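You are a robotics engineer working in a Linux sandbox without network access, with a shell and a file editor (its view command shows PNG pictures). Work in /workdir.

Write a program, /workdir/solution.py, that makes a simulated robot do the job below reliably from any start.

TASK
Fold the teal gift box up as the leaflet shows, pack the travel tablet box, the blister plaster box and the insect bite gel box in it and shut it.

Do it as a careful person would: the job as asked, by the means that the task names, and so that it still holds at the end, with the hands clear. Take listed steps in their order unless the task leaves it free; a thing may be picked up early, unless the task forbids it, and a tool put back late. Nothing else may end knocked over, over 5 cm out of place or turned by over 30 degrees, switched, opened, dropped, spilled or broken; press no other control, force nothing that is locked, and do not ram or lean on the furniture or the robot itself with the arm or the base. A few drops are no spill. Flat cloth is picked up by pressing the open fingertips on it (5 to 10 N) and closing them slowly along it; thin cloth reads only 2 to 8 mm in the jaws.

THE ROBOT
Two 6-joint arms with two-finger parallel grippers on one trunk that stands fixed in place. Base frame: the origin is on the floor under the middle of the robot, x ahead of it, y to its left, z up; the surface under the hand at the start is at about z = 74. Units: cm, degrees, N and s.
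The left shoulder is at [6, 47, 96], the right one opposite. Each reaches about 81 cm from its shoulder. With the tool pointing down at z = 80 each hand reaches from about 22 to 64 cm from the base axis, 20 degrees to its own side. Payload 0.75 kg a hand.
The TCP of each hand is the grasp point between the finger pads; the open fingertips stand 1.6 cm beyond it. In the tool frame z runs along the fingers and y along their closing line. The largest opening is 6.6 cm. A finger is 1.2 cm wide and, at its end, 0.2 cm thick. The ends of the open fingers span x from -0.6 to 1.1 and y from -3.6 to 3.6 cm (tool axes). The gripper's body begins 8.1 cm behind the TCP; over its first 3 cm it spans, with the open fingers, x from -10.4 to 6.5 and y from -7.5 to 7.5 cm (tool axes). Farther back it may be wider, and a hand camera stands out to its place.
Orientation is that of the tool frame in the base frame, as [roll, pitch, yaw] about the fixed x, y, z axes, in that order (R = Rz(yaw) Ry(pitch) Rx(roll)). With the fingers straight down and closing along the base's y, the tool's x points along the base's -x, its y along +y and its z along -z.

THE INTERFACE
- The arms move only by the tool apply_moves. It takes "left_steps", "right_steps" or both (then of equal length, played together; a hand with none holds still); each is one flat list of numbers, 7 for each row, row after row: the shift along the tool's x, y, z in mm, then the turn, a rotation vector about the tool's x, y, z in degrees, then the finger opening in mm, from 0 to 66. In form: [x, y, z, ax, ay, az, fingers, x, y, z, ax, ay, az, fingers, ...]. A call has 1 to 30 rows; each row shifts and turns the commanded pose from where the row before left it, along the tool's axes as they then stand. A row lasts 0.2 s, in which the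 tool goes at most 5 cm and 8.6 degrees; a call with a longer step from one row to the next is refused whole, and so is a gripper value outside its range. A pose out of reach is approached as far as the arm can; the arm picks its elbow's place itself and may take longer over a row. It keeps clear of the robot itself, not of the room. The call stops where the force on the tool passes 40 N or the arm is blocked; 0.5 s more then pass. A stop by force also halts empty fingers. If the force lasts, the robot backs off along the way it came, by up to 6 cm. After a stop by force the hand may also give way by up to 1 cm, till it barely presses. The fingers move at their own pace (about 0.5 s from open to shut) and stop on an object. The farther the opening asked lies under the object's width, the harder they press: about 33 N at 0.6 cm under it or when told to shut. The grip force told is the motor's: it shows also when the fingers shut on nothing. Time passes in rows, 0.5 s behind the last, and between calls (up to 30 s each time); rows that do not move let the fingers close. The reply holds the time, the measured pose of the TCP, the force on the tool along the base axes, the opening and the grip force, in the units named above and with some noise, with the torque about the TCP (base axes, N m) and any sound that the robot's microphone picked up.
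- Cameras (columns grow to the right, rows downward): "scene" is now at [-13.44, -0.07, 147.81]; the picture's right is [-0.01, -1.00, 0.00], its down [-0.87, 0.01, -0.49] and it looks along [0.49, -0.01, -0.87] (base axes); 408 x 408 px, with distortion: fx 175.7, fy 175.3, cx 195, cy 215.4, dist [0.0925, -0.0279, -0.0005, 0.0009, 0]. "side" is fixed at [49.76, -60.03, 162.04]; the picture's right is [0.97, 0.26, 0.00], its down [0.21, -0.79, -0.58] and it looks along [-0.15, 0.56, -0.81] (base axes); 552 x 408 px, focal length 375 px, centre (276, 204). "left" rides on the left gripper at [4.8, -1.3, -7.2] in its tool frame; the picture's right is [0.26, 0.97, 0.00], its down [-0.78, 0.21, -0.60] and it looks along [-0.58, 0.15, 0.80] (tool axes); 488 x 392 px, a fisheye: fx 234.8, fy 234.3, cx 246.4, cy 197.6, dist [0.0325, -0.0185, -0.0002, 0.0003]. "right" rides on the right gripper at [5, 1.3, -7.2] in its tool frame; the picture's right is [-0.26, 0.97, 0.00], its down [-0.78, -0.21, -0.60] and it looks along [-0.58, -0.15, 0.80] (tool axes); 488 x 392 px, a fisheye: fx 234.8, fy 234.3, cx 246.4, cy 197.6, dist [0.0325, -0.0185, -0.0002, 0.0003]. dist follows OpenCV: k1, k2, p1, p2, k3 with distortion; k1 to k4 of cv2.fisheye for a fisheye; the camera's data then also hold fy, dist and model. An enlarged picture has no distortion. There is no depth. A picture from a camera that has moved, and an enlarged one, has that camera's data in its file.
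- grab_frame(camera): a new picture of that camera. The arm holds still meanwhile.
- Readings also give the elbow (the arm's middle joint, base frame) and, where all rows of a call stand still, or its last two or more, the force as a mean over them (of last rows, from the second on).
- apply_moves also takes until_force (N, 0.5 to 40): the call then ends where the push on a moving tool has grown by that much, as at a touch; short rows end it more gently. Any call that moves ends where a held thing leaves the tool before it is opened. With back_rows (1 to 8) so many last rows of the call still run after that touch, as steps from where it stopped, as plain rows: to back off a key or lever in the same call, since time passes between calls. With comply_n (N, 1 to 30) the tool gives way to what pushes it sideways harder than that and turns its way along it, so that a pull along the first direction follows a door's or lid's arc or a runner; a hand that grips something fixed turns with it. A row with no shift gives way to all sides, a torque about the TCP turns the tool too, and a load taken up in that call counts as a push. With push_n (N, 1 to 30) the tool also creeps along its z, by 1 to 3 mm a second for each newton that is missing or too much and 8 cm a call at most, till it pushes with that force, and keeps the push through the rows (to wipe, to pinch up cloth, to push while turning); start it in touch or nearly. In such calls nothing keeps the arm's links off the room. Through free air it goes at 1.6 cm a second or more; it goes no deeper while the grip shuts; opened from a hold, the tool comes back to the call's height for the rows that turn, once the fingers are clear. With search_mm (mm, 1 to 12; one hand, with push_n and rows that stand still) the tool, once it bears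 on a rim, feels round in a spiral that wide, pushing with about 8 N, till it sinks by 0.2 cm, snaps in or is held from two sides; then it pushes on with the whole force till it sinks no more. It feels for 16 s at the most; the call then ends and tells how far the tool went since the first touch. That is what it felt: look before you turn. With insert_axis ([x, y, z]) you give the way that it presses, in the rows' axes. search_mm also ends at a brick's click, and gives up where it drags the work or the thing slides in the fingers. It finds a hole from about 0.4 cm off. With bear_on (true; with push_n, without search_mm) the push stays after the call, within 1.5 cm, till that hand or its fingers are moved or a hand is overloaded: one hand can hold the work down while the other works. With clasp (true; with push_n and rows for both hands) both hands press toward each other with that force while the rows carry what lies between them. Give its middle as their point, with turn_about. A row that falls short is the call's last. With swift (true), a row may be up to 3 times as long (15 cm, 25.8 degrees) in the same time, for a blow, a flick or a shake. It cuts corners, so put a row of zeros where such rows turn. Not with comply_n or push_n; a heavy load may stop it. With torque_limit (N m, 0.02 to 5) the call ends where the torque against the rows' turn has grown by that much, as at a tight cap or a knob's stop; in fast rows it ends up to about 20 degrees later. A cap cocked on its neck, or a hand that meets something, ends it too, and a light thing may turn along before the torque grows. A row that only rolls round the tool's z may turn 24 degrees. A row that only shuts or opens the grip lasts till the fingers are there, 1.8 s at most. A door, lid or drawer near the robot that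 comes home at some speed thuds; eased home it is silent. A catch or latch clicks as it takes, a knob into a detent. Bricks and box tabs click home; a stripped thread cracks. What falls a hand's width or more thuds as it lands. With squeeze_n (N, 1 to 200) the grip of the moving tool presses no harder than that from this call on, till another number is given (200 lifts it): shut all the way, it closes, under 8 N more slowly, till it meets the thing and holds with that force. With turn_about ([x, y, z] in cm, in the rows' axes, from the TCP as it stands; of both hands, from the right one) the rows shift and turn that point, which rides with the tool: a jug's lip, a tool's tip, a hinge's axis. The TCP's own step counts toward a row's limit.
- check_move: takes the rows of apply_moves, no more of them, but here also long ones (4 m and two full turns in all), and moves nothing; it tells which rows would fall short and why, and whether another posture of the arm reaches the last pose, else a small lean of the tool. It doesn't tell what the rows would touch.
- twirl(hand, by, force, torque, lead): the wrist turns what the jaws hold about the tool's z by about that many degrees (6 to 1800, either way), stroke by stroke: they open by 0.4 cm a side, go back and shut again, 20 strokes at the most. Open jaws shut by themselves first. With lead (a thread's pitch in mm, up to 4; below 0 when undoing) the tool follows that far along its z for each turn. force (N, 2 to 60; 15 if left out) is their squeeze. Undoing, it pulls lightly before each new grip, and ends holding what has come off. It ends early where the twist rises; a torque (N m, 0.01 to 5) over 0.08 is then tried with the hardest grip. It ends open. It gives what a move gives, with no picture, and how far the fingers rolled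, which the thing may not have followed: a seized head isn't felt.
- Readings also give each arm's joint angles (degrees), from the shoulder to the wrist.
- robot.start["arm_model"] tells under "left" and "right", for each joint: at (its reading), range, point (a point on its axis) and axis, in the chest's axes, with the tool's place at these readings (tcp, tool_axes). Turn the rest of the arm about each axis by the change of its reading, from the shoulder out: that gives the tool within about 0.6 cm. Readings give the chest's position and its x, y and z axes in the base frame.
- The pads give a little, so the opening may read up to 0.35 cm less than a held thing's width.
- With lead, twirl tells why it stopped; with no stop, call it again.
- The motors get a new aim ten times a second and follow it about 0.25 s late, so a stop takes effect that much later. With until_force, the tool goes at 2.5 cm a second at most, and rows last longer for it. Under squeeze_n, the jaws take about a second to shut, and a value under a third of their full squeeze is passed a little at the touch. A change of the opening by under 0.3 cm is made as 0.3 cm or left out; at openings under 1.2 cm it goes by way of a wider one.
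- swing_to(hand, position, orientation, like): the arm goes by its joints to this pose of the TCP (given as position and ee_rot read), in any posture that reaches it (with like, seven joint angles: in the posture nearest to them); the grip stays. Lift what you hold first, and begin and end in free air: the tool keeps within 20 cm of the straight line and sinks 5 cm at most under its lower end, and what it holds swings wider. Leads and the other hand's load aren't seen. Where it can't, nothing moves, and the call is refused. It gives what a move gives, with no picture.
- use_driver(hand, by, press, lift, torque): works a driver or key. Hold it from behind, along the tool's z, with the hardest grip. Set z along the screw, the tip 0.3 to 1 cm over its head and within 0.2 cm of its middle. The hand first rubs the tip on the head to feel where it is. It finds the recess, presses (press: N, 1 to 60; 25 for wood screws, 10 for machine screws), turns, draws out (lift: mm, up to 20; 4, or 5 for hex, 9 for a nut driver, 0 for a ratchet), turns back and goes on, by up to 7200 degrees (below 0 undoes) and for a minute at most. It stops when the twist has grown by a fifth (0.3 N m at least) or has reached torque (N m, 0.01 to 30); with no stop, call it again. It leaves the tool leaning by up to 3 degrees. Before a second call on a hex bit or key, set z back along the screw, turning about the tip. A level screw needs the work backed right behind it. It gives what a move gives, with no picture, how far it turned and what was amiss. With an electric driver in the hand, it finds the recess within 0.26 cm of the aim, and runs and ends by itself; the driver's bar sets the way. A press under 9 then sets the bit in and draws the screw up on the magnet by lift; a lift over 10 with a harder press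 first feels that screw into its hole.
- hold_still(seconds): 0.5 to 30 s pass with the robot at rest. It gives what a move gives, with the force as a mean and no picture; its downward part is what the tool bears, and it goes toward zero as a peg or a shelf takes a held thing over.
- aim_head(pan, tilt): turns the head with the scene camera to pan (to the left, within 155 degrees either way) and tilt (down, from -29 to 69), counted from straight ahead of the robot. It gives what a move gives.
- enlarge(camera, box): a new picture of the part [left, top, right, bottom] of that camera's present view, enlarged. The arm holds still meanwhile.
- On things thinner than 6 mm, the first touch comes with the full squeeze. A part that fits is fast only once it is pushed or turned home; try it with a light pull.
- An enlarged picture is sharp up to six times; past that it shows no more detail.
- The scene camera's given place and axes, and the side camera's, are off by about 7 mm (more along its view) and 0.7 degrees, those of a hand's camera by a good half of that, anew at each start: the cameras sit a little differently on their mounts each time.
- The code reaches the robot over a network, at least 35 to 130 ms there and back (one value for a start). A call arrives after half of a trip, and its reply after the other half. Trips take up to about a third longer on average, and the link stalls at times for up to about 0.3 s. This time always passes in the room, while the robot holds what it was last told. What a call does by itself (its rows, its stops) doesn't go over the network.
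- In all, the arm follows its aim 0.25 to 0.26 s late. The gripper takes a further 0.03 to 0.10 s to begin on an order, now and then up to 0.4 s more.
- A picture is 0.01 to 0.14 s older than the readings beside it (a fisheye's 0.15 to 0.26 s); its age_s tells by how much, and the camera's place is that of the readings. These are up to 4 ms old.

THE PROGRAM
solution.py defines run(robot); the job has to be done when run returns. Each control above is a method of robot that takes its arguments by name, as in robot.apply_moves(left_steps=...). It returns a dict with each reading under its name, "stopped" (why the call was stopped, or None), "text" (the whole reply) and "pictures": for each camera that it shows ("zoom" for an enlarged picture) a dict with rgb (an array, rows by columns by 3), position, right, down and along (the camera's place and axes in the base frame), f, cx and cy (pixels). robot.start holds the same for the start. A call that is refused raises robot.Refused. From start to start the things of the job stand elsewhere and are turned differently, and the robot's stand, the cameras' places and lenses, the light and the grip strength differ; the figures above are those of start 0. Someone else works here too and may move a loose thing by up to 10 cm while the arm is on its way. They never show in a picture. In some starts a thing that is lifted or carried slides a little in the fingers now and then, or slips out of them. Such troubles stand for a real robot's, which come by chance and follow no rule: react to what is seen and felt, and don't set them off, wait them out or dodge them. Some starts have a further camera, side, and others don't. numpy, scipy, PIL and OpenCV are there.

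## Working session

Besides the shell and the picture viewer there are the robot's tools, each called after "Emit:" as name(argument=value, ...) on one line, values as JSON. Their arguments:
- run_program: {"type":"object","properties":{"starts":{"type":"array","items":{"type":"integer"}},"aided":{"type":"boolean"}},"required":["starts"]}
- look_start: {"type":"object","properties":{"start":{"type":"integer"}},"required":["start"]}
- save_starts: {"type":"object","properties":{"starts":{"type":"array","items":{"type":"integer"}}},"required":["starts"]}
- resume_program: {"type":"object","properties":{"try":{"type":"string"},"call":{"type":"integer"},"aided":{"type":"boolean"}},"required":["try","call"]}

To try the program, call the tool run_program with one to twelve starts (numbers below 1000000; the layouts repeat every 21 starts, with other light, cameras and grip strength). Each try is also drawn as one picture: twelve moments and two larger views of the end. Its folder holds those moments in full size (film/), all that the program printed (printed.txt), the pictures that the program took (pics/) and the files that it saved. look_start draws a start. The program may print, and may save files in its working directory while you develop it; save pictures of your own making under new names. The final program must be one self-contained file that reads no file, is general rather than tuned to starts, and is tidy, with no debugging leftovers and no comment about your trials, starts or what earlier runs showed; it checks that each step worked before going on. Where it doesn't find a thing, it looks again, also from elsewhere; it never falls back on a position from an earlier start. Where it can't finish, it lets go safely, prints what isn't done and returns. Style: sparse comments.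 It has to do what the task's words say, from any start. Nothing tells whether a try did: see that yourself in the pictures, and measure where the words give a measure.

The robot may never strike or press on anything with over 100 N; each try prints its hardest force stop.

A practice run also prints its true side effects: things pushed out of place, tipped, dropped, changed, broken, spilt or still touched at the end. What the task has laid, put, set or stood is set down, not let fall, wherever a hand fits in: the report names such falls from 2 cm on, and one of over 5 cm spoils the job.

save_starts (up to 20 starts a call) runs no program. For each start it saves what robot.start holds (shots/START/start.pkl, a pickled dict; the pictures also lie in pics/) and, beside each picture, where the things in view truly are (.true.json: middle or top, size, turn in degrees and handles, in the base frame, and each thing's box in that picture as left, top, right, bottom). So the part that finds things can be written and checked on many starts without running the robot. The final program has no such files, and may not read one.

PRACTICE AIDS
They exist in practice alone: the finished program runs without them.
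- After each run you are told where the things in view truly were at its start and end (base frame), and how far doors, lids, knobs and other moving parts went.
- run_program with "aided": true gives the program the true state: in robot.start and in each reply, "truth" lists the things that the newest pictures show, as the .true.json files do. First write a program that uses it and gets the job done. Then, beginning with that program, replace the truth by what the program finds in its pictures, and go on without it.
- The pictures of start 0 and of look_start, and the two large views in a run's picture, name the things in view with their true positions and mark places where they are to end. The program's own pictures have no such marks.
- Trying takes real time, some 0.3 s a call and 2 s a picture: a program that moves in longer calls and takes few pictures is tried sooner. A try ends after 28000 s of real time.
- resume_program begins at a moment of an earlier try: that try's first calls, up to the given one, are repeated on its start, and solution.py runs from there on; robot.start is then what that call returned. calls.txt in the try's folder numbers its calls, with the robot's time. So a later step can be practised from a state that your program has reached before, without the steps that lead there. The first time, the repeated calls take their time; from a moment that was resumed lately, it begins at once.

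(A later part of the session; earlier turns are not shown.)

```bash
cd /workdir && cat dev/a_base.py dev/b_arm.py
```

```text
"""Folds the teal gift box, packs the three cartons and shuts it.  Units: cm, degrees, N."""
import re

import cv2
import numpy as np
from scipy.ndimage import map_coordinates
from scipy.optimize import least_squares
from scipy.spatial.transform import Rotation

TABLE = 74.0
CARD = 0.3
X, Y, Z = np.eye(3)


class Failed(Exception):
    pass


class Stopped(Failed):
    pass


def vec(*values):
    return np.array(values, float)


def unit(v):
    v = np.asarray(v, float)
    return v / np.linalg.norm(v, axis=-1, keepdims=True)


def sin(a):
    return np.sin(np.radians(a))


def cos(a):
    return np.cos(np.radians(a))


def atan2(y, x):
    return np.degrees(np.arctan2(y, x))


def wrap(a):
    return (a + 180) % 360 - 180


def rot(v):
    return cv2.Rodrigues(np.radians(np.asarray(v, float)))[0]


def rotvec(R):
    return Rotation.from_matrix(R).as_rotvec(degrees=True)


def tool_frame(z, x):
    z = unit(z)
    x = unit(x - z * (z @ x))
    return np.column_stack([x, np.cross(z, x), z])


def polar(radius, angle):
    return vec(radius * cos(angle), radius * sin(angle))
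# ---------------------------------------------------------------- arms

JOINTS = [0, 1, 3, 4, 5, 6]
LOW = vec(-170, -100, 5, -170, -100, -170)
HIGH = vec(170, 69.5, 175, 170, 122, 170)
TIP = vec(0.55, 0, 1.6)
SAG = vec(0.2, 0.183, 0.18, 0.7, 0.4, 0.7)
FRICTION = vec(0.13, 0.5, 0.5, 0.22, 0.24, 0.2)
LOAD_FRICTION = vec(0, 0.09, 0, 0, 0, 0)
MOST_FORCE = 33


class Chain:
    """Kinematics of one arm; err holds joint zeros (6), shoulder shift (3), tilt (2) and link lengths (3)."""

    def __init__(self, shoulder, err=np.zeros(14)):
        self.sign = -np.sign(shoulder[1])
        self.zero = err[:6]
        self.origin = shoulder + err[6:9]
        self.base = rot([err[9], err[10], 0])
        self.upper = vec(5.955, 0, 30 + err[11])
        self.fore, self.hand = 30 + err[12], 19.97 + err[13]

    def links(self, q):
        q = q + self.zero
        R, p, axes, points = self.base, self.origin, [], []
        for angle, axis, step in zip(q, [Z * self.sign, Y, Y, Z * self.sign, Y, Z * self.sign],
                                     [0 * Z, self.upper, 0 * Z, self.fore * Z, 0 * Z, self.hand * Z]):
            axes.append(R @ axis)
            points.append(p)
            R = R @ rot(axis * angle)
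            p = p + R @ step
        return p, R, np.array(axes), np.array(points)

    def pose(self, q):
        return self.links(q)[:2]

    def joints(self, p, R, near=None):
        w = self.base.T @ (p - R[:, 2] * self.hand - self.origin)
        upper, reach = np.linalg.norm(self.upper), np.linalg.norm(w)
        c = (reach ** 2 - upper ** 2 - self.fore ** 2) / (2 * upper * self.fore)
        if abs(c) > 1:
            return None
        bend, offset = np.degrees(np.arccos(c)), atan2(self.upper[0], self.upper[2])
        waist = atan2(w[1], w[0])
        lift = atan2(np.hypot(w[0], w[1]), w[2]) - atan2(self.fore * sin(bend), upper + self.fore * c) - offset
        M = (self.base @ rot(Z * waist) @ rot(Y * (lift + bend + offset))).T @ R
        q = vec(waist * self.sign, lift, bend + offset, atan2(M[1, 2], M[0, 2]) * self.sign,
                atan2(np.hypot(M[0, 2], M[1, 2]), M[2, 2]), atan2(M[2, 1], -M[2, 0]) * self.sign) - self.zero
        if near is not None:
            q = near + wrap(q - near)
        return q

    def load(self, q, force=(0, 0, 0)):
        """Joint torques (N m) from the arm's weight and from pressing with that force."""
        p, R, axes, P = self.links(q)
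        masses = [(1, 0.79, P[1] + 0.68 * (P[2] - P[1])), (2, 0.73, P[2] + 0.62 * (P[4] - P[2])),
                  (4, 0.115, P[4] + 4.7 * R[:, 2]), (5, 0.6, p - 10 * R[:, 2] - 0.8 * R[:, 0])]
        torque = np.cross(axes, p + R @ TIP - P) @ np.asarray(force) * -0.01
        for link, mass, centre in masses:
            torque[:link + 1] += (np.cross(axes, centre - P)[:, 2] * -0.0981 * mass)[:link + 1]
        return torque

    def felt(self, q, torque):
        """The size of the force that the robot reckons from those motor torques."""
        p, _, axes, P = self.links(q)
        J = np.hstack([np.cross(axes, p - P) / 100, axes])
        return np.linalg.norm(np.linalg.solve(J.T @ J + 1e-4 * np.eye(6), J.T @ torque)[:3])


class Pose:
    """The point midway between the fingertips, the tool's axes, the opening and the force to press with."""

    def __init__(self, tip, R, width, force=(0, 0, 0)):
        self.tip, self.R, self.width, self.force = np.asarray(tip, float), R, width, np.asarray(force, float)

    def moved(self, shift=(0, 0, 0), width=None, force=None):
        return Pose(self.tip + shift, self.R, self.width if width is None else width,
                    self.force if force is None else force)

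    def blend(self, other, t):
        return Pose(self.tip + t * (other.tip - self.tip), self.R @ rot(t * rotvec(self.R.T @ other.R)),
                    self.width + t * (other.width - self.width), self.force + t * (other.force - self.force))


class Arm:
    """Turns true fingertip poses into commands that allow for the sag and friction of the joints."""

    def __init__(self, name, start):
        self.name = name
        self.shoulder = np.array(start['arm_model'][name]['point'][1]) + np.round(start['chest position'])
        self.nominal = self.true = Chain(self.shoulder)
        self.mount = np.zeros(6)
        self.trim = {1: np.zeros(6), -1: np.zeros(6)}
        self.read(start)
        self.command = self.q.copy()
        self.aim = self.pose()

    def read(self, reply):
        n = self.name
        self.reading = (np.array(reply[n + '_position']),
                        Rotation.from_euler('xyz', reply[n + '_ee_rot'], degrees=True).as_matrix())
        self.q = np.array(reply[n + '_joint angles'])[JOINTS]
        fine = self.nominal.joints(*self.reading, near=self.q)
        if fine is not None and np.abs(fine - self.q).max() < 0.3:
            self.q = np.clip(fine, self.q - 0.05, self.q + 0.05)
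        self.width = reply[n + '_width']
        self.force = np.array(reply[n + '_contact_force'])

    def pose(self):
        p, R = self.true.pose(self.q)
        return Pose(p + R @ TIP, R, self.width)

    def solve(self, pose, near=None):
        return self.true.joints(pose.tip - pose.R @ TIP, pose.R, near)

    def reaches(self, pose, margin=0.0):
        q = self.solve(pose)
        return q is not None and bool(np.all(q > LOW + margin) and np.all(q < HIGH - margin) and q[4] > 8)

    def commands(self, poses):
        """Joint commands for a run of poses, and the way in which each joint last moves."""
        at, out, way = self.q, [], np.zeros(6)
        for pose in poses:
            q = self.solve(pose, at)
            if q is None or np.any(q < LOW - 3) or np.any(q > HIGH + 3):
                raise Failed('a pose is out of reach of the %s arm' % self.name)
            torque = self.nominal.load(q, pose.force)
            way = np.where(np.abs(q - at) > 0.02, np.sign(q - at), way)
            band = FRICTION + LOAD_FRICTION * np.abs(torque)
            trim = np.where(way > 0, self.trim[1], np.where(way < 0, self.trim[-1], (self.trim[1] + self.trim[-1]) / 2))
            weight = self.nominal.load(q)
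            effort = weight - torque + way * band / SAG
            effort *= min(1, MOST_FORCE / max(self.nominal.felt(q, effort), 1))
            out.append(np.clip(q + SAG * (effort - weight) + trim, LOW - 4, HIGH + vec(4, 0.4, 2, 4, 3, 4)))
            at = np.where(np.abs(q - at) > 0.02, q, at)
        return out, way, q

    def row(self, before, after, width):
        (p, R), (p1, R1) = self.nominal.pose(before), self.nominal.pose(after)
        return vec(*(10 * R.T @ (p1 - p)), *rotvec(R.T @ R1), 10 * np.clip(width, 0, 6.6))

    def learn(self, way, wanted, before):
        for sign in (1, -1):
            moved = (way == sign) & (sign * (self.q - before) > 0.15)
            self.trim[sign] = np.clip(self.trim[sign] + 0.5 * moved * (wanted - self.q), -0.7, 0.7)


class Rig:
    """Both arms and the cameras."""

    def __init__(self, robot):
        self.robot = robot
        self.arms = {n: Arm(n, robot.start) for n in ('left', 'right')}
        self.last = robot.start

    def take(self, reply):
        self.last = reply
        for arm in self.arms.values():
            if arm.name + '_position' in reply:
                arm.read(reply)
        return reply

    def swing(self, arm, pose):
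        q = arm.solve(pose)
        q = q - SAG * arm.nominal.load(q)
        p, R = arm.nominal.pose(q)
        angles = Rotation.from_matrix(R).as_euler('xyz', degrees=True)
        self.take(self.robot.swing_to(hand=arm.name, position=p.tolist(), orientation=angles.tolist(),
                                      like=np.insert(q, 2, 0).tolist()))
        arm.command, arm.aim = q, pose.moved(width=arm.aim.width)

    def move(self, paths, step=2.0, learn=False, **options):
        """Plays lists of poses (one list an arm, all of one length), at most `step` cm a row."""
        runs = {arm: [] for arm in paths}
        at = {arm: arm.aim for arm in paths}
        for goals in zip(*paths.values()):
            goals = dict(zip(paths, goals))
            size = max(max(np.linalg.norm(g.tip - at[a].tip), np.linalg.norm(rotvec(at[a].R.T @ g.R)) / 2.5,
                           np.linalg.norm(g.force - at[a].force) / 10)
                       for a, g in goals.items())
            count = max(1, int(np.ceil(size / step)))
            for arm, goal in goals.items():
                runs[arm] += [at[arm].blend(goal, (i + 1) / count) for i in range(count)]
            at = goals
        if step > 0.6:
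            for arm, run in runs.items():
                end, prior = run[-1], ([arm.aim] + run)[-2]
                run[-1:] = [prior.blend(end, t) for t in (0.7, 0.93, 1)]
        plans = {arm: arm.commands(run) for arm, run in runs.items()}
        before = {arm: arm.q for arm in paths}
        self.play({arm: [(q, p.width) for q, p in zip(plans[arm][0], runs[arm])] for arm in paths}, options)
        for arm, (_, way, wanted) in plans.items():
            arm.aim = at[arm]
            if learn:
                arm.learn(way, wanted, before[arm])

    def play(self, queue, options):
        """Sends joint commands as rows, halving those that are too long."""
        while any(queue.values()):
            rows, i = {arm: [] for arm in queue}, 0
            while i < min(30, len(next(iter(queue.values())))):
                last = {arm: todo[i - 1][0] if i else arm.command for arm, todo in queue.items()}
                row = {arm: arm.row(last[arm], *todo[i]) for arm, todo in queue.items()}
                if any(np.linalg.norm(r[:3]) > 48 or np.linalg.norm(r[3:6]) > 8.3 for r in row.values()):
                    for arm, todo in queue.items():
                        todo.insert(i, ((last[arm] + todo[i][0]) / 2, todo[i][1]))
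                    continue
                for arm in queue:
                    rows[arm] += row[arm].tolist()
                i += 1
            stopped = self.take(self.robot.apply_moves(**{a.name + '_steps': r for a, r in rows.items()},
                                                       **options))['stopped']
            if stopped:
                self.recover(queue, stopped, i)
                continue
            for arm, todo in queue.items():
                arm.command = todo[i - 1][0]
                del todo[:i]

    def recover(self, queue, reason, sent):
        """A stop relaxes both arms: the idle one presses again, and a slip in the jaws does not end the move."""
        idle = {a: [(a.command, a.aim.width)] * 2 for a in self.arms.values() if a not in queue and a.aim.force.any()}
        for arm in self.arms.values():
            arm.command = arm.q - SAG * arm.nominal.load(arm.q) + (arm.trim[1] + arm.trim[-1]) / 2
        self.play(idle, {})
        if 'left the tool' not in reason:
            for arm in queue:
                arm.aim = arm.pose()
            raise Stopped(reason)
        row = re.search(r'row (\d+)', reason)
        for todo in queue.values():
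            del todo[:min(int(row[1]) - 1 if row else sent, len(todo) - 1)]

    def travel(self, *goals):
        """Goes by the joints through free air to (arm, pose) goals."""
        paths = {}
        for arm, goal in goals:
            start, end = arm.solve(arm.aim, arm.q), arm.solve(goal)
            if end is None:
                raise Failed('a pose is out of reach of the %s arm' % arm.name)
            paths[arm] = []
            for t in np.linspace(0, 1, 7)[1:-1]:
                p, R = arm.true.pose((arm.q if start is None else start) * (1 - t) + end * t)
                pose = arm.aim.blend(goal, t)
                bent = Pose(p + R @ TIP, R, pose.width)
                bent = bent.moved(Z * max(0, pose.tip[2] - bent.tip[2]))
                paths[arm].append(bent if arm.reaches(bent) else Pose(p + R @ TIP, R, pose.width))
            paths[arm].append(goal)
        self.move(paths, 2.8, learn=True)

    def go(self, arm, *poses, step=2.0, learn=False, **options):
        self.move({arm: list(poses)}, step, learn, **options)

    def settle(self, *arms, tolerance=0.12):
        """Corrects what is left between aim and reading; for hands in free air."""
        for _ in range(3):
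            off = [a for a in arms if np.linalg.norm(a.pose().tip - a.aim.tip) > tolerance]
            if not off:
                break
            self.move({a: [a.aim] * 2 for a in off}, 0.5, learn=True)

    def look(self, camera):
        return self.take(self.robot.grab_frame(camera=camera))['pictures'][camera]
```

```bash
cd /workdir && cat dev/c_box.py dev/c_see.py dev/x_dbg.py dev/x_eyes.py
```

```text
# ---------------------------------------------------------------- the things

HINGES = ([('side', s) for s in (-1, 1)] + [('ear', s, e) for s in (-1, 1) for e in (-1, 1)]
          + ['front', 'top', 'inner', 'back', 'lid', 'flap'] + [('wing', s) for s in (-1, 1)])


class Box:
    """The base's frame: u toward the robot, v toward the lid, so mirrored when the lid lies to the left."""

    def __init__(self, centre, yaw, angles=None):
        self.c, self.yaw = vec(centre[0], centre[1], TABLE), yaw
        self.angles = dict(angles or dict.fromkeys(HINGES, 0.0))
        self.flip = 1 if cos(yaw) < 0 else -1
        self.A = rot(Z * yaw) @ np.diag([self.flip, 1, 1])

    def at(self, *p):
        return self.c + self.A @ vec(*p)

    def dir(self, *p):
        return self.A @ vec(*p)

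    def placed(self, centre, yaw):
        return Box(centre, yaw, self.angles)


class Carton:
    def __init__(self, name, size):
        self.name, self.size = name, vec(*size)
        self.c = self.axis = None

    def corners(self):
        across = np.cross(Z, self.axis)
        return np.array([self.c + a * self.axis * self.size[0] / 2 + b * across * self.size[1] / 2
                         for a, b in ((1, 1), (1, -1), (-1, -1), (-1, 1))])
# ---------------------------------------------------------------- cameras

class View:
    """A picture with its camera's pose."""

    def __init__(self, picture):
        self.pic = picture
        self.rgb = picture['rgb'].astype(np.float32)
        u, _, v = np.linalg.svd(np.column_stack([picture['right'], picture['down'], picture['along']]))
        self.p, self.R = np.array(picture['position'], float), u @ v

    def project(self, points, p=None, R=None):
        pic = self.pic
        x, y, z = ((points - (self.p if p is None else p)) @ (self.R if R is None else R)).T
        k = pic.get('dist')
        if pic.get('model') == 'fisheye':
            r = np.hypot(x, y) + 1e-9
            t = np.minimum(np.arctan2(r, z), 1.45)
            s = t * (1 + t * t * (k[0] + t * t * (k[1] + t * t * (k[2] + t * t * k[3])))) / r
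            u, v = x * s, y * s
        else:
            u, v = x / np.maximum(z, 0.1), y / np.maximum(z, 0.1)
            if k is not None:
                r2 = np.minimum(u * u + v * v, 3.0)
                s = 1 + r2 * (k[0] + r2 * (k[1] + r2 * k[4]))
                u, v = (u * s + 2 * k[2] * u * v + k[3] * (r2 + 2 * u * u),
                        v * s + k[2] * (r2 + 2 * v * v) + 2 * k[3] * u * v)
        return np.stack([pic['cx'] - 0.5 + pic['f'] * u, pic['cy'] - 0.5 + pic.get('fy', pic['f']) * v], -1)

    def sample(self, image, points):
        uv = self.project(points.reshape(-1, 3)).astype(np.float32).reshape(points.shape[:-1] + (2,))
        return cv2.remap(image, uv[..., 0], uv[..., 1], cv2.INTER_LINEAR)


RIM = [[(0, -17.65), (4.55, -17.65)], [(4.7, -17.92), (6.5, -17.92)], [(6.65, -17.63), (8.15, -17.63), (8.35, -13.15)],
       [(8.9, -13.15), (12.2, -13.15), (13.22, -11.2), (13.22, -7.3)], [(13.45, -7.3), (13.45, 7.3)],
       [(13.3, 7.3), (13.3, 10.8), (12.25, 12.7), (8.9, 12.7)],
       [(11.0, 15.1), (12.3, 17.4), (12.3, 24.4), (8.4, 25.9)], [(7.8, 26.9), (6.6, 30.7), (0, 30.7)]]


def flat_rim():
    points, normals = [], []
    for line in RIM:
        for a, b in zip(np.array(line, float), np.array(line[1:], float)):
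            length, d = np.linalg.norm(b - a), unit(b - a)
            for t in np.linspace(0.3, length - 0.3, int(length / 0.5)):
                for s in (1, -1):
                    points.append([s * (a[0] + d[0] * t), a[1] + d[1] * t, 0.15])
                    normals.append([s * d[1], -d[0], 0])
    return np.array(points), np.array(normals)


def fit_flat(view, points, normals, reach=30):
    """The camera pose that lays the blank's rim on its teal edges, and that pose's information matrix."""
    rgb = view.rgb
    total = rgb.sum(2) + 1
    teal = cv2.GaussianBlur((rgb[..., 1] - rgb[..., 0]) / 255, (0, 0), 0.7)
    inner = (((rgb[..., 1] - rgb[..., 0]) / total > 0.08) & (total > 100)).astype(np.float32)
    outer = ((rgb[..., 0] >= rgb[..., 1] * 0.93) & (total > 270)).astype(np.float32)
    p, R = view.p.copy(), view.R.copy()
    prior = np.diag([1, 1, 1, 0.1, 0.1, 0.1])
    for span in [s for s in (30, 30, 20, 12, 8, 5, 3, 3) if s <= reach]:
        uv = view.project(points, p, R)
        along = unit(view.project(points + 0.05 * np.cross(Z, normals), p, R) - uv + 1e-9)
        n = view.project(points + 0.05 * normals, p, R) - uv
        n = unit(n - along * (n * along).sum(1)[:, None] + 1e-9)
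        s = np.arange(-span - 3, span + 3.01, 0.5)
        line = uv[:, None] + n[:, None] * s[None, :, None]
        T, I, O = (map_coordinates(a, [line[..., 1], line[..., 0]], order=1) for a in (teal, inner, outer))
        drop = T[:, 5:-7] - T[:, 7:-5]
        score = drop * (I[:, :-12] > 0.9) * (O[:, 12:] > 0.9)
        i, k = np.arange(len(uv)), np.clip(score.argmax(1), 1, score.shape[1] - 2)
        a, b, c = drop[i, k - 1], drop[i, k], drop[i, k + 1]
        ok = (score[i, k] > 0.015) & (b >= a) & (b >= c) & (unit(points - p) @ R[:, 2] > 0.2)
        if ok.sum() < 40:
            return None
        seen = (uv + n * (s[6:-6][k] + 0.25 * (a - c) / np.minimum(a - 2 * b + c, -1e-6))[:, None])[ok]
        sigma = max(span / 5, 0.5)
        for _ in range(3):
            def miss(x):
                return ((view.project(points[ok], p + x[:3], rot(x[3:]) @ R) - seen) * n[ok]).sum(1)
            r = miss(np.zeros(6))
            J = np.array([(miss(0.01 * e) - r) / 0.01 for e in np.eye(6)]).T
            w = 1 / (sigma ** 2 + r ** 2)
            info = J.T @ (J * w[:, None])
            x = -np.linalg.solve(info + prior, J.T @ (w * r) + prior @ np.r_[p - view.p, rotvec(R @ view.R.T)])
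            p, R = p + x[:3], rot(x[3:]) @ R
    if np.median(np.abs(r)) > 0.7:
        return None
    return p, R, info


def camera_in_tool(view, reading):
    return reading[1].T @ (view.p - reading[0]), reading[1].T @ view.R


def fingertip_rays(view, reading, width):
    """Camera-frame rays to the outer corner of each fingertip, with that corner's place in the tool frame."""
    p, R = reading
    found = []
    for side in (-1, 1):
        corner = vec(1.03, side * (width / 2 + 0.12), 1.6)
        x, y = np.meshgrid(np.arange(-1.5, 2.8, 0.02), corner[1] + np.arange(-1.5, 1.5, 0.02))
        grey = view.sample(view.rgb.max(2), np.stack([x, y, np.full_like(x, 1.6)], -1) @ R.T + p)
        dark, bright = np.percentile(grey, 8), np.percentile(grey[:, -40:], 5)
        if bright < 1.8 * dark:
            continue
        _, labels, stats, _ = cv2.connectedComponentsWithStats((grey < (dark + bright) / 2).astype(np.uint8))
        finger = labels == 1 + stats[1:, 4].argmax()
        end = finger & (x > x[finger].max() - 0.05)
        seen = vec(x[finger].max(), y[end].mean(), 1.6)
        if np.linalg.norm(seen - corner) < 1.3:
            found.append((unit(view.R.T @ (R @ seen + p - view.p)), corner))
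    return found


ARM_SPREAD = vec(1, 1, 1, 3, 2, 3, 0.4, 0.4, 0.4, 0.3, 0.3, 0.15, 0.15, 0.1, 0.4, 0.4, 0.4, 0.4, 0.4, 0.4)


def calibrate(arm, shots, tips):
    """Fits the arm's errors to camera poses found from the blank; returns the misfit at the fingertips."""
    floor = np.diag(vec(0.08, 0.08, 0.08, 0.3, 0.3, 0.3) ** 2)
    weights = [np.linalg.cholesky(np.linalg.inv(4 * np.linalg.inv(info + 1e-3 * np.eye(6)) + floor)).T
               for *_, info in shots]

    def misses(x):
        chain, out = Chain(arm.shoulder, x[:14]), []
        for q, (cp, cR), p, R, _ in shots:
            tp, tR = chain.pose(q)
            out.append(np.r_[tp + tR @ (cp + x[14:17]) - p, rotvec(tR @ rot(x[17:]) @ cR @ R.T)])
        return out

    def residuals(x):
        rays = [(unit(corner - cp - x[14:17]) - rot(x[17:]) @ cR @ ray) / 0.004 for ray, corner, (cp, cR) in tips]
        return np.concatenate([w @ m for w, m in zip(weights, misses(x))] + rays + [x / ARM_SPREAD])

    x = least_squares(residuals, np.zeros(20), loss='soft_l1', f_scale=2, x_scale=ARM_SPREAD, max_nfev=25).x
    arm.true, arm.mount, arm.errors = Chain(arm.shoulder, x[:14]), x[14:], x
    return np.array(misses(x))
# ---- debugging helpers
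import pickle, os, traceback
np.set_printoptions(precision=2, suppress=True, linewidth=200)
SHORT = {'back wall':'BW','lid':'LID','left back ear':'lbe','right back ear':'rbe','left front ear':'lfe','right front ear':'rfe','left lid wing':'lw','right lid wing':'rw','left side':'LS','right side':'RS','inner wall':'IW','wall top':'WT','front wall':'FW','lid flap':'FL'}
SNAPS = []
def truth(rig):
    return {t['name']: t for t in rig.last.get('truth') or []}
def true_box(rig):
    T = truth(rig); b = T['teal gift box']; c = np.array(b['centre']); c[2] = TABLE
    return c, b['yaw']
def fine_box(rig):
    T = truth(rig); c, yaw = true_box(rig)
    spots = {'right side': (8.65, 0), 'left side': (-8.65, 0), 'front wall': (0, -7.65), 'back wall': (0, 7.65)}
    A = angles(rig)
    if abs(A.get('FW', 9)) < 2: spots['wall top'] = (0, -12.45)
    if abs(A.get('BW', 9)) < 2: spots['lid'] = (0, 12.45)
    if abs(A.get('BW', 9)) < 2 and abs(A.get('LID', 9)) < 2: spots['lid flap'] = (0, 26.77)
    P = [((0, 0), c[:2])] + [(p, T['teal gift box ' + n]['pivot'][:2]) for n, p in spots.items() if 'teal gift box ' + n in T]
    a, b = (np.array([complex(*x[i]) for x in P]) for i in (0, 1))
    if len(P) < 3: return c, yaw
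    r = ((b - b.mean()) * np.conj(a - a.mean())).sum(); r /= abs(r); m = b.mean() - r * a.mean()
    return vec(m.real, m.imag, TABLE), np.degrees(np.angle(r))
def angles(rig):
    return {SHORT[n[14:]]: t['now'] for n, t in truth(rig).items() if 'now' in t}
def say(rig, tag, *arms, only=None):
    T = truth(rig); b = T.get('teal gift box')
    s = ' '.join(f'{k}={v:.0f}' for k, v in sorted(angles(rig).items()) if abs(v) > 0.7 and (only is None or k in only))
    e = ' '.join(f'{a.name[0]}err={a.pose().tip - a.aim.tip} F={a.force.round()} w={a.width}' for a in arms)
    snd = [l for l in rig.last['text'].split('\n') if 'sound' in l or 'click' in l or 'hear' in l]
    print(f"{tag:8s}", (*b['centre'], b['yaw'], b['tilt']) if b else '', s, e, *snd)
def snap(rig, tag, point, half=14, camera='side'):
    pics = rig.robot.start['pictures'] if not hasattr(rig, 'pics0') else rig.pics0
    v = View(pics[camera]); uv = v.project(np.array([point]))[0]
    r = half * v.pic['f'] / np.linalg.norm(point - v.p); h, w = v.rgb.shape[:2]
    box = [int(max(0, uv[0] - r * w / h)), int(max(0, uv[1] - r)), int(min(w, uv[0] + r * w / h)), int(min(h, uv[1] + r))]
    keep(tag, rig.take(rig.robot.enlarge(camera=camera, box=box))['pictures']['zoom']['rgb'])
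def keep(tag, rgb):
    im = cv2.resize(np.ascontiguousarray(rgb[..., ::-1]).astype(np.uint8), (400, 320), interpolation=cv2.INTER_AREA)
    im = (255 * (im / 255.) ** 0.8).astype(np.uint8)
    cv2.putText(im, tag, (4, 16), 0, 0.55, (0, 0, 255), 2); SNAPS.append(im)
    for s in range((len(SNAPS) - 1) // 12, (len(SNAPS) - 1) // 12 + 1):
        ims = SNAPS[s * 12:s * 12 + 12]; ims = ims + [im * 0] * (-len(ims) % 4)
        cv2.imwrite(f'sheet{s}.png', np.vstack([np.hstack(ims[i:i + 4]) for i in range(0, len(ims), 4)]))
class Counter:
    def __init__(s, robot): s.r = robot; s.n = 0; s.start = robot.start; s.Refused = robot.Refused
    def __getattr__(s, k):
        f = getattr(s.r, k)
        def g(**a):
            out = f(**a); s.n += 1; return out
        return g
def save(name, job):
    rb = job.rig.robot; job.rig.robot = None; job.rig.pics0 = getattr(job.rig, 'pics0', rb.start['pictures'])
    import copyreg
    def plain(o):
        if isinstance(o, dict): return {k: plain(v) for k, v in o.items()}
        if isinstance(o, list): return [plain(v) for v in o]
        if type(o).__name__ in ('Job', 'Rig', 'Arm', 'Chain', 'Pose', 'Box', 'Carton', 'View'):
            if id(o) in seen: return ('__ref__', id(o))
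            seen.add(id(o)); return ('__obj__', type(o).__name__, id(o), plain(o.__dict__))
        return o
    seen = set(); pickle.dump((plain(job), rb.n), open(name + '.pkl', 'wb')); job.rig.robot = rb
    print('CHECKPOINT', name, 'call', rb.n)
def load(path, robot):
    objs = {}
    def build(o):
        if isinstance(o, dict): return {k: build(v) for k, v in o.items()}
        if isinstance(o, list): return [build(v) for v in o]
        if isinstance(o, tuple) and len(o) and isinstance(o[0], str) and o[0] == '__ref__': return objs[o[1]]
        if isinstance(o, tuple) and len(o) and isinstance(o[0], str) and o[0] == '__obj__':
            x = objs[o[2]] = object.__new__(globals()[o[1]]); x.__dict__.update(build(o[3])); return x
        return o
    d, n = pickle.load(open('/workdir/runs/' + path + '.pkl', 'rb')); job = build(d)
    job.rig.robot = Counter(robot); job.rig.robot.n = n; job.rig.take(robot.start)
    return job
def tips(job, arm, crease):
    b = Box(*fine_box(job.rig)); p = arm.pose(); A = b.A @ job.box.A.T; o = A @ crease.out; y = p.R[:, 1] * np.sign(p.R[:, 1] @ o) * (p.width / 2 + 0.07)
    low = p.R[:, 0] * 0.49 * -np.sign(p.R[2, 0]); r = []
    for s in (-1, 1):
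        q = p.tip + low + s * y - (b.c + A @ (crease.origin - job.box.c)); r.append(f'({q @ o:.2f},{q[2]:.2f})')
    return ''.join(r) + f' w={p.width} g={job.rig.last[arm.name + "_gripper_force"]:.0f}'
def brief(job, tag, arm=None, crease=None):
    rig = job.rig; now = angles(rig); old = getattr(job, 'old', {}); job.old = {**old, **now}
    s = ' '.join(f'{k}={v:.0f}' for k, v in sorted(now.items()) if abs(v - old.get(k, 0)) > 0.6)
    if 'teal gift box' in truth(rig):
        c, yaw = fine_box(rig); d = job.box.A.T @ (c - job.box.c); t = truth(rig)['teal gift box']['tilt']
        s += f' box[{d[0]:.1f} {d[1]:.1f} {wrap(yaw - job.box.yaw):.1f}]' + (f' tilt {t}' if t else '')
        if crease: s += ' ' + tips(job, arm, crease)
    if arm: s += f' F={arm.force.round().astype(int)}' + ('' if crease else f' e={job.box.A.T @ (arm.pose().tip - arm.aim.tip)}')
    snd = [l for l in rig.last['text'].split('\n') if 'sound' in l or 'click' in l or 'hear' in l]
    print(f'{tag:8s}', s, *snd)
class Eyes:
    holder = None
    def note(s, tag, *a): brief(s, tag, *a)
    def mark(s, name): save(name, s)
    def on_table(s, p): return p[0] > s.edge + 7 and abs(p[1]) < 45
    def from_truth(s):
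        rig = s.rig; c, yaw = fine_box(rig); old = getattr(s, 'box', None); box = Box(c, yaw, old and old.angles)
        box.angles.update(true_angles(rig, box.flip)); s.box = box; T = truth(rig)
        for k in s.cartons:
            if k.name in T: t = T[k.name]; k.c = vec(*t['centre'][:2], t['foot_top_z'][0]); k.axis = rot(Z * t['yaw']) @ X
    def look(s):
        rig = s.rig; s.from_truth()
        v = View(rig.pics0['scene']); uv = v.project(np.array([s.box.at(0, 6, 3)]))[0]
        pic = rig.take(rig.robot.enlarge(camera='scene', box=[int(x) for x in (uv[0] - 60, uv[1] - 60, uv[0] + 60, uv[1] + 60)]))['pictures']['zoom']
        s.from_truth(); s.shots = getattr(s, 'shots', 0) + 1
        pickle.dump(dict(pic=pic, c=s.box.c, yaw=s.box.yaw, angles=s.box.angles, truth=truth(rig), q={n: (a.q, a.width) for n, a in rig.arms.items()}), open(f'look{s.shots:02d}.pkl', 'wb'))
        s.note(f'look{s.shots}')
    def confirm(s, limit=0.25):
        old = s.box; s.look()
        if np.linalg.norm(old.c - s.box.c) > limit or abs(wrap(old.yaw - s.box.yaw)) > 4 * limit: raise Stopped('the box has moved')
    def confirm_carton(s, arm, k):
        old = k.c; pic = s.rig.look(arm.name); s.from_truth(); s.wshots = getattr(s, 'wshots', 0) + 1
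        pickle.dump(dict(pic=pic, name=k.name, truth=truth(s.rig), q=arm.q, reading=arm.reading, err=arm.errors, arm=arm.name), open(f'wrist{s.wshots:02d}.pkl', 'wb'))
        if np.linalg.norm(old - k.c) > 2: raise Stopped('the carton has moved')
    def setup(s):
        rig = s.rig; rig.pics0 = rig.robot.start['pictures']
        for arm in rig.arms.values():
            sg = np.sign(arm.shoulder[1]); arm.park = Pose(vec(36, 33 * sg, 93), tool_frame(-Z, -X), 6.6)
            rig.swing(arm, arm.park)
        pic = rig.look('scene'); s.from_truth(); box = s.box
        pickle.dump(dict(pic=pic, truth=truth(rig)), open('scene.pkl', 'wb')); s.look()
        s.front, s.back = (rig.arms['left'], rig.arms['right'])[::box.flip]
        P, N = flat_rim(); P = P @ box.A.T + box.c; N = N @ box.A.T
        for arm in rig.arms.values():
            sg = np.sign(arm.shoulder[1]); shots, tips = [], []
            for dx, dy, h, tx, ty, turn in [(0, 10, 16, 0, 15, 0), (-6, 8, 10, 15, 0, -60), (2, 6, 9, 0, 35, -100), (2, 2, 10, 20, 40, -40), (-4, 0, 9, 10, 25, 50), (0, 8, 12, -5, 10, 90)]:
                z = unit([np.tan(np.radians(tx)), -sg * np.tan(np.radians(ty)), -1])
                pose = Pose(box.c + vec(dx, sg * dy, h), tool_frame(z, rot(Z * turn * sg) @ -X), 6.6)
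                while not arm.reaches(pose, 3): pose = pose.moved(unit((arm.shoulder - pose.tip) * [1, 1, 0]))
                rig.go(arm, pose, step=2.5, learn=True)
                v = View(rig.look(arm.name)); ct = camera_in_tool(v, arm.reading); f = fit_flat(v, P, N)
                pickle.dump(dict(pic=v.pic, q=arm.q, reading=arm.reading, width=arm.width, box=fine_box(rig)), open(f'cal_{arm.name}{len(shots)}_{dx}{dy}.pkl', 'wb'))
                tips += [(*x, ct) for x in fingertip_rays(v, arm.reading, arm.width)]
                if f: shots.append((arm.q, ct, *f))
            m = calibrate(arm, shots, tips); print(arm.errors, np.abs(m).mean(0), len(shots), len(tips))
            arm.aim = arm.pose(); rig.travel((arm, arm.park))
        s.look()
def true_angles(rig, flip):
    A = angles(rig); out = {}
    for k, n in (('FW', 'front'), ('WT', 'top'), ('IW', 'inner'), ('BW', 'back'), ('LID', 'lid'), ('FL', 'flap')):
        if k in A: out[n] = A[k]
    for l, side in (('l', -flip), ('r', flip)):
        for k, n in ((l.upper() + 'S', ('side', side)), (l + 'fe', ('ear', side, -1)), (l + 'be', ('ear', side, 1)), (l + 'w', ('wing', side))):
            if k in A: out[n] = A[k]
    return out
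STEPS = ['setup', 'make_room', 'centre_blank', 'fold_sides', 'fold_ears', 'fold_front', 'fold_back', 'fold_lid', 'pack', 'shut']
def run_from(job, first, last='shut'):
    try:
        for name in STEPS[STEPS.index(first):STEPS.index(last) + 1]:
            print('==', name); getattr(job, name)(); job.mark(name)
    except Exception: traceback.print_exc(limit=-4)
    print({k: round(v) for k, v in angles(job.rig).items()})
```

```bash
cd /workdir && cat dev/d_fold.py
```

```text
# ---------------------------------------------------------------- moves on the card

class Crease:
    """Tool poses in the plane across a crease: points are (outward, up), a positive tilt leans over the box."""

    def __init__(self, box, origin, out, along, lean, camera):
        self.origin, self.out, self.along = box.at(*origin, 0), box.dir(*out, 0), box.dir(*along, 0)
        self.lean, self.camera = lean, camera

    def pose(self, point, tilt, width, finger, force=(0, 0)):
        """Puts the outer fingertip (1), the inner one (-1) or their middle (0) at that point."""
        across = self.out * cos(tilt) + Z * sin(tilt)
        down = self.out * sin(tilt) - Z * cos(tilt)
        R = tool_frame(down * cos(self.lean) - self.along * sin(self.lean), self.along * self.camera)
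        tip = (self.origin + self.out * point[0] + Z * point[1] - finger * across * (width / 2 + 0.07)
               - down * 0.49 * abs(sin(self.lean)))
        return Pose(tip, R, width, self.out * force[0] + Z * force[1])

    def tip(self, pose, finger):
        """Where a fingertip is in that pose."""
        across = pose.R[:, 1] * np.sign(pose.R[:, 1] @ self.out)
        point = pose.tip + finger * across * (pose.width / 2 + 0.07) - self.origin
        return vec(point @ self.out, point[2] - 0.49 * abs(sin(self.lean)))

    def span(self, inner, outer, force):
        """Puts both fingertips at given points."""
        gap = np.asarray(outer) - inner
        return self.pose(inner, atan2(gap[1], gap[0]), np.linalg.norm(gap) - 0.14, -1, force)


def on_wall(wall, roll, radius):
    """A point on the inner wall's back, seen from the front crease."""
    return (polar(4.8, wall) + polar(0.7, wall + np.clip(roll - 22, 0, 90)) + polar(radius, wall + roll)
            + polar(0.2, wall + roll - 90) + [0, 0.15])


def leaning(arm, tip, tilt, width=0.0):
    radial = unit((tip - arm.shoulder) * [1, 1, 0])
    return Pose(tip + Z * 0.49 * sin(tilt), tool_frame(radial * sin(tilt) - Z * cos(tilt), -radial), width)


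def track(arm, points):
    """The most upright poses in which the arm reaches all those points with ease, or None."""
    for tilt in range(5, 46, 5):
        poses = [leaning(arm, point, tilt) for point in points]
        if all(arm.reaches(pose, 6) for pose in poses):
            return poses


class Folder:
    """The moves that work the card."""

    def clear(self, *arms, height=11):
        self.rig.move({a: [a.aim.moved(force=0 * Z),
                           a.aim.moved(Z * max(0, TABLE + height - a.aim.tip[2]), force=0 * Z)] for a in arms})

    def park(self, *arms):
        arms = [a for a in arms if a.aim is not a.park]
        if arms:
            self.clear(*arms)
            self.rig.travel(*[(a, a.park) for a in arms])

    def hover(self, arm, pose, height):
        self.clear(arm, height=height)
        high = pose.moved(Z * max(0, TABLE + height - pose.tip[2]), force=0 * Z)
        for _ in range(8):
            if not arm.reaches(high, 2):
                high = high.moved(0.5 * unit((arm.shoulder - high.tip) * [1, 1, 0]))
        self.rig.travel((arm, high))

    def approach(self, arm, pose, height=11, above=1.2):
        self.hover(arm, pose, height)
        if not self.held():
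            self.confirm()
        self.rig.go(arm, pose.moved(Z * above, force=0 * Z), learn=True)
        self.rig.settle(arm)

    def held(self):
        return any(a.aim.force.any() for a in self.rig.arms.values())

    def rub(self, tracks, press):
        """Presses shut fingertips on something and slides it along."""
        rig = self.rig
        rig.move({a: [t[0].moved(Z)] for a, t in tracks.items()}, learn=True)
        rig.move({a: [t[0], t[0].moved(force=-press * Z)] for a, t in tracks.items()}, 0.4)
        rig.move({a: [p.moved(force=press * (0.36 * unit(p.tip - q.tip + 1e-6) - Z)) for q, p in zip(t, t[1:])]
                  for a, t in tracks.items()}, 0.8)
        rig.move({a: [a.pose().moved(force=-4 * Z), a.pose().moved(Z)] for a in tracks}, 0.5)

    def drag(self, goal):
        """Slides the flat blank, with both hands where it has to turn."""
        start = self.box
        stages = [start.placed(start.c + t * (goal.c - start.c), start.yaw + t * wrap(goal.yaw - start.yaw))
                  for t in np.linspace(0, 1, 6)]

        def first(arm, spots):
            ways = ([box.at(u, v, CARD) for box in stages] for u, v in spots)
            return next(filter(None, (track(arm, w) for w in ways if min(p[0] for p in w) > self.edge + 2.5)), None)

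        tracks = {self.front: first(self.front, [(u, v) for v in (-10, -5) for u in (0, 5, -5)]),
                  self.back: first(self.back, [(u, v) for v in (19, 23, 15) for u in (0, 5, -5)])}
        if not all(tracks.values()):
            stages = [start.placed(box.c + t * X * 2, start.yaw) for t, box in zip(np.linspace(0, 1, 6), stages)]
            arm = min(tracks, key=lambda a: np.linalg.norm(a.shoulder - start.c))
            tracks = {arm: first(arm, [(u, v) for v in (3, -3) for u in (0, -5)])}
            if not tracks[arm]:
                raise Failed('the blank is out of reach')
        self.rig.travel(*[(a, t[0].moved(5 * Z)) for a, t in tracks.items()])
        self.confirm(1.0)
        self.rub(tracks, 11)
        self.box = stages[-1]

    def holding(self, arm, v, lean):
        side = 1 if arm is self.back else -1
        R = tool_frame(self.box.dir(0, -side * sin(lean), -cos(lean)), self.box.dir(1, 0, 0))
        return Pose(self.box.at(0, v, CARD + 0.1), R, 0)

    def hold(self, arm, v, lean):
        pose = self.holding(arm, v, lean)
        self.approach(arm, pose)
        self.rig.go(arm, pose, pose.moved(force=-27 * Z), step=0.6)

    def hold_lid(self, arm):
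        """Walks the holding hand from the base over to the lid."""
        pose = self.holding(arm, 13.5, 44)
        self.rig.go(arm, arm.aim.moved(force=0 * Z), self.holding(arm, 5, 28).moved(1.5 * Z), pose.moved(2 * Z), step=1.0)
        self.note('over', arm)
        self.rig.go(arm, pose, pose.moved(force=-27 * Z), step=0.6)

    def slide(self, arm, centre):
        """Moves the box along with the hand that holds it."""
        shift = centre - self.box.c
        force = -12 * Z + 4 * unit(shift)
        self.rig.go(arm, arm.aim.moved(force=force), arm.aim.moved(shift, force=force),
                    arm.aim.moved(shift, force=-25 * Z), step=0.8)
        self.box = self.box.placed(centre, self.box.yaw)

    def side_crease(self, side, u, v, lean):
        return Crease(self.box, (u * side, v), (side, 0), (0, 1), lean, -1)

    def front_crease(self, v=-7.65, lean=4):
        return Crease(self.box, (0, v), (0, -1), (1, 0), lean, 1)

    def back_crease(self, v=7.65, lean=0):
        return Crease(self.box, (0, v), (0, 1), (1, 0), lean, 1)

    def prise(self, arm, crease, length, top=38):
        """Bends a flat panel up a little: one tip presses inside the crease, the other squeezes the edge and lifts it."""
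        rig = self.rig
        down = crease.pose((length + 0.5, 0), -3.5, min(6.55, length + 2.4), 1)
        self.approach(arm, down)
        rig.go(arm, down, down.moved(force=-6 * Z), step=0.4)
        self.note('touch', arm, crease)
        arm.aim = arm.pose().moved(width=down.width, force=-6 * Z)
        inner = crease.tip(arm.aim, -1)
        rig.go(arm, arm.aim.moved(-0.1 * Z, force=-22 * Z), step=0.6)
        self.note('press', arm, crease)

        def lifted(angle, gap):
            edge = polar(length + 0.07 + gap, angle) + [0, inner[1] - CARD]
            return crease.span(inner, edge, (-8, -28)).moved(width=length - 0.85)

        rig.go(arm, *[lifted(a, gap) for a, gap in zip((0.3, 0.6, 0.9, 1.2, 1.5, 3, 5, top / 2, top),
                                                       (0.4, 0.25, 0.1, 0, 0, 0, 0, 0, 0))], step=0.8, squeeze_n=13)
        self.note('prised', arm, crease)
        kept = arm.width > length - 0.55
        loose = arm.aim = arm.pose().moved(width=arm.width + 0.3, force=-20 * Z)
        rig.go(arm, loose, loose.moved(0.3 * Z, force=0 * Z), loose.moved(Z + 0.5 * crease.out, force=0 * Z),
               step=0.9, squeeze_n=200)
        return kept

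    def push(self, arm, crease, length, top, force, width, strokes=1):
        """Swings a panel that stands a little up over to that angle with the outer finger."""
        rig, grip = self.rig, length * 0.72

        def arc(angle, force):
            if angle < 75:
                depth = np.interp(angle, [6, 20, 40, 75], [length * sin(6) + 0.1, 0.8, 1.2, length - grip])
                point = polar(length, angle) - polar(depth, 75)
            else:
                point = polar(grip, angle) + polar(0.15, angle - 90)
            return crease.pose(point + [0, 0.12], np.interp(angle, [90, 150], [-8, -3]), width, 1,
                               polar(force, max(angle, 55) + 90))

        beside = crease.pose((length + 0.6, 0), -8, width, 1)
        above = crease.pose((length + 1.0, 2.2), -8, width, 1)
        if np.linalg.norm(arm.aim.tip - above.tip) > 5:
            self.hover(arm, above, 11)
        rig.go(arm, above, beside.moved(0.5 * Z))
        rig.go(arm, beside, beside.moved(force=-4 * Z), arc(6, 0).moved(force=-3 * Z - 7 * crease.out), step=0.4)
        rig.go(arm, *[arc(a, 7) for a in (10, 20, 30)], step=0.5)
        rig.go(arm, *[arc(a, np.interp(a, [30, 60, 140, 175], [7, 6, 9, force])) for a in np.linspace(38, top, 14)],
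               step=0.7)
        for _ in range(strokes - 1):
            self.note('pushed', arm, crease)
            rig.go(arm, arc(top - 55, 3), arc(top - 35, 9), arc(top - 15, 12), arc(top, force), step=0.7)
        self.note('pushed', arm, crease)
        rig.go(arm, *[arc(a, 0).moved(Z * (top - a) / 30) for a in np.linspace(top, 65, 5)], step=1.2)

    def sweep_ear(self, arm, side, end, top=182):
        """Sweeps an ear round with one fingertip, low down so as not to tip the side over."""
        box = self.box
        wall, start = min(box.angles['side', side], 90), min(box.angles['ear', side, end], 60) - 22
        R = tool_frame(box.dir(0, -end * sin(22), -cos(22)), box.dir(0, -end, 0))

        def arc(angle, lift=0.0):
            height = np.interp(angle, [60, 135], [1.5, 3.3])
            gap = np.interp(angle, [-40, 0, 45, 90, 135, 170], [0.5, 0.15, 0.45, 0.6, 0.85, 0.85])
            width = np.interp(angle, [-50, 0], [5.2, 3.0])
            along, inward = polar(4.0, angle) + polar(gap, angle - 90)
            u = 8.65 + (height + (angle > 100)) * cos(wall) - inward - width / 2 - 0.07
            return Pose(box.at(side * u, end * (7.3 + along), height + 0.2 + lift), R, width)

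        self.approach(arm, arc(start), above=0.3)
        self.rig.go(arm, *[arc(a) for a in np.linspace(start, top, 15)], step=0.8)
        self.note('ear', arm)
        self.rig.go(arm, *[arc(a, (top - a) / 40) for a in np.linspace(top, 95, 4)], step=1.2)

    def nudge(self, arm, side):
        """Sets a side upright again."""
        crease = Crease(self.box, (8.65 * side, -3), (side, 0), (0, 1), -25, 1)
        beside = crease.pose((2.4, 3.6), 8, 4.5, 1)
        self.approach(arm, beside, above=0.3)
        self.rig.go(arm, beside, crease.pose((-0.1, 3.6), 8, 4.5, 1, (-3, 0)), step=0.5)
        self.note('nudge', arm, crease)
        self.rig.go(arm, crease.pose((1.0, 3.6), 8, 4.5, 1), step=0.3)

    def roll_front(self, arm):
        """Raises the front wall with the inner finger, curls the inner wall over and squeezes it home."""
        rig, crease = self.rig, self.front_crease()

        def under(wall, roll, depth, force):
            point = on_wall(wall, roll, 4.5) - polar(depth, 78) - [0.15, 0]
            return crease.pose(point, -38, 0, -1, polar(force, 150))

        def behind(wall, roll, radius, width, force):
            return crease.pose(on_wall(wall, roll, radius), -38, width, -1, polar(force, wall + roll + 95))

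        def astride(roll):
            return crease.span(on_wall(91, roll, np.interp(roll, [100, 150], [2.2, 3.8])),
                               (0.15, np.interp(roll, [100, 120, 150], [3.4, 2.7, 1.85])), (0, -7))

        def pinch(tilt, width, force):
            return crease.pose((0.15, 1.75), tilt, width, 1, (0, -force)).moved(width=0)

        start = crease.pose((10.8, 0.3), -38, 0, -1)
        self.approach(arm, start, above=0.6)
        rig.go(arm, start, start.moved(-0.3 * Z, force=-3 * Z), under(0, 10, 0.75, 0).moved(force=-2 * Z - 5 * crease.out), step=0.3)
        rig.go(arm, under(5, 22, 0.7, 3), under(15, 33, 1.0, 3), under(28, 45, 1.4, 3), step=0.6)
        self.note('edge', arm)
        rig.go(arm, behind(50, 38, 2.9, 3, 3), behind(70, 32, 2.4, 6.2, 3), behind(90, 28, 2.1, 6.2, 4),
               behind(92, 50, 2.0, 6.2, 8), behind(92, 70, 2.0, 6.2, 10), behind(92, 90, 2.1, 5.6, 11), step=0.7)
        self.note('raised', arm)
        rig.go(arm, *[astride(roll) for roll in (105, 120, 135, 150)], step=0.4)
        self.note('tuck', arm, crease)
        for tilt, width in ((2, 2.0), (-3, 1.4), (-8, 1.0)):
            rig.go(arm, pinch(tilt, width, 2), step=0.4)
            self.note('lift', arm, crease)
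        for tilt, force in ((0, 10), (7, 22)):
            rig.go(arm, pinch(tilt, 1.0, force), step=0.4)
            self.note('seat', arm, crease)
        rig.go(arm, arm.aim.moved(width=3.0, force=0 * Z))

    def swing_back(self, arm, top, end):
        """Takes the flap, draws the back wall up by it and lowers it again to where it will rest."""
        rig = self.rig
        start = self.box.angles['back'] + 0.75 * self.box.angles['lid']
        flap = np.clip(self.box.angles['flap'], 20, 70)

        def pinch(slope, width, pull=0):
            tilt = min(max(flap, 42) - 90 + slope, 18)
            point = polar(19.12, slope) + polar(2.2, tilt + 90 if slope > start else slope + flap) + [0, 0.15]
            crease = self.back_crease(lean=np.interp(slope, [35, 88], [0, 30]))
            return crease.pose(point, tilt, width, 0, polar(pull, slope + 20))

        ready = pinch(start, 2.2 if flap < 35 else 4)
        self.approach(arm, ready.moved(-3 * ready.R[:, 2]), above=0.3)
        rig.go(arm, ready, *[pinch(start, 0)] * 3, step=0.5)
        self.note('pinched', arm)
        rig.go(arm, *[pinch(a, 0, 9) for a in np.linspace(start + 4, top, 10)], step=1.2)
        self.note('lifted', arm)
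        rig.go(arm, *[pinch(a, 0, 3) for a in np.linspace(top, end, 7)], step=1.5)
        self.note('lowered', arm)

    def let_go(self, arm):
        loose = arm.aim.moved(width=2.2, force=0 * Z)
        self.rig.go(arm, loose, loose, loose.moved(-4 * loose.R[:, 2]))

    def lay_back(self, arm):
        """Presses the open lid down on the table."""
        crease = self.back_crease()

        def on(wall, force):
            return crease.pose(polar(16, wall) + [0, CARD], -4, 0, 0, (0, -force))

        self.hover(arm, on(55, 0), 21)
        self.rig.go(arm, on(55, 0), *[on(a, 3) for a in (40, 28, 16, 6)], on(0, 16), step=1.0)

    def anchor(self, arm):
        pose = self.front_crease().pose((-0.35, 5.1), -44, 0, 1)
        self.approach(arm, pose)
        self.rig.go(arm, pose, pose.moved(force=-22 * Z), step=0.6)

    def on_lid(self, wall, force=0, off=0.0):
        """The pose of a shut hand against the lid's end."""
        point = polar(19.12, wall) + [off, 0.15] + polar(0.15, wall - 45) - polar(1.8, np.clip(wall, 78, 90))
        return self.back_crease().pose(np.maximum(point, [-99, 0.3]), -38, 0, -1, polar(force, 168))

    def over_back(self, lid, force=0, backing=0):
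        """One fingertip on the lid, the other behind the back wall."""
        inner = vec(0, 4.95) + polar(4.6, 90 + lid) + polar(0.15, lid)
        outer = vec(np.interp(lid, [45, 58], [1.1, 0.15]), np.interp(lid, [45, 58], [4.8, 4.1]))
        if lid < 45:
            outer = inner + polar(np.interp(lid, [0, 45], [3, 5.6]), -38)
        return self.back_crease().span(inner, outer, polar(force, 180 + min(lid + 15, 90)) - [backing, 0])

    def lower_lid(self):
        """Raises the back wall and brings the lid over until its wings are inside."""
        rig, arm = self.rig, self.back
        wall, lid = self.box.angles['back'], self.box.angles['lid']

        def behind(angle, off, force):
            return self.back_crease().pose(polar(4.2, angle) + polar(0.2, angle - 90) + [off, 0],
                                           max(angle - 134, -66), 5, 1, polar(force, angle + 90))

        if wall + lid < 86:
            self.hover(arm, self.on_lid(wall + lid - 4, 0, 4.5), 16)
            rig.go(arm, self.on_lid(wall + lid - 4, 0, 4.5), self.on_lid(wall + lid - 4, 0, 1.5))
            rig.go(arm, *[self.on_lid(a, 3) for a in np.linspace(wall + lid, 90, 7)], step=1.2)
            self.note('up', arm)
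            rig.go(arm, self.over_back(0, 5), step=1.2)
            rig.go(arm, *[self.over_back(a, 5) for a in (20, 40, 50)], step=0.7)
        else:
            self.hover(arm, behind(wall, 5, 0), 11)
            rig.go(arm, behind(wall, 5, 0), behind(wall, 2, 0))
            rig.go(arm, *[behind(a, 0, 5) for a in np.linspace(wall, 90, 5)], step=0.6)
            self.note('behind', arm)
        rig.go(arm, self.over_back(58, 3, 2), step=0.7)
        self.note('lowered', arm, self.back_crease())

    def tuck_flap(self):
        """Straddles the lid's end, bends the flap in and takes the lid down, while the other hand backs the box up."""
        rig, front, back = self.rig, self.front, self.back
        crease = self.front_crease(lean=15)

        def astride(slope, flap, force):
            corner = vec(-15.3 - miss, 4.95) + polar(14.32, slope)
            inner = corner - polar(2.5, slope) + polar(0.15, slope + 90)
            outer = corner + polar(2.9, slope - flap) + polar(0.2, slope - flap + 90)
            return crease.span(inner, outer, polar(force, slope - flap - 90) + polar(2, slope - 90))

        miss = 0
        first = astride(27, 36, 0)
        rig.go(front, front.aim.moved(force=0 * Z), front.aim.moved(4 * crease.out + Z, force=0 * Z),
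               first.moved(7 * crease.out + 4 * Z), first.moved(-crease.out + 4 * Z))
        rig.go(front, first, step=0.6)
        self.note('first', front, crease)
        for slope, flap, force in ((26, 60, 2), (24, 80, 5), (22, 95, 7), (20, 103, 8), (18, 103, 8), (13.5, 103, 8)):
            rig.move({front: [astride(slope, flap, force)], back: [self.over_back(58, 0, 1 + 0.8 * force)]}, 0.4)
            lag = (crease.tip(front.pose(), 1) - crease.tip(front.aim, 1))[0]
            lag += (self.back_crease().tip(back.pose(), 1) - self.back_crease().tip(back.aim, 1))[0]
            self.note(f'f{slope} {flap} {lag - miss:.2f}', front, crease)
            miss = np.clip(0.3 * miss + 0.7 * lag, -0.8, 0.8)

        def flat(height, force):
            return crease.pose((-3.4, height), -14, 5, -1, (0, -force))

        rig.move({front: [flat(7.7, 3)], back: [self.over_back(58, 0, 3)]}, 0.6)
        self.note('open', front, crease)
        rig.go(front, flat(5.1, 7), flat(5.1, 12), step=0.4)
        self.note('down', front, crease)
        rig.go(back, back.aim.moved(force=0 * Z), back.aim.moved(Z - crease.out, force=0 * Z), step=0.4)

    def press_rim(self):
        """Presses the lid's edge down flush with the front wall."""
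        pose = self.front_crease().pose((-0.6, 5.05), 0, 1.8, 1)
        self.approach(self.front, pose, above=2.5)
        self.rig.go(self.front, pose, pose.moved(force=-26 * Z), step=0.4)
        self.note('rim', self.front, self.front_crease())
```

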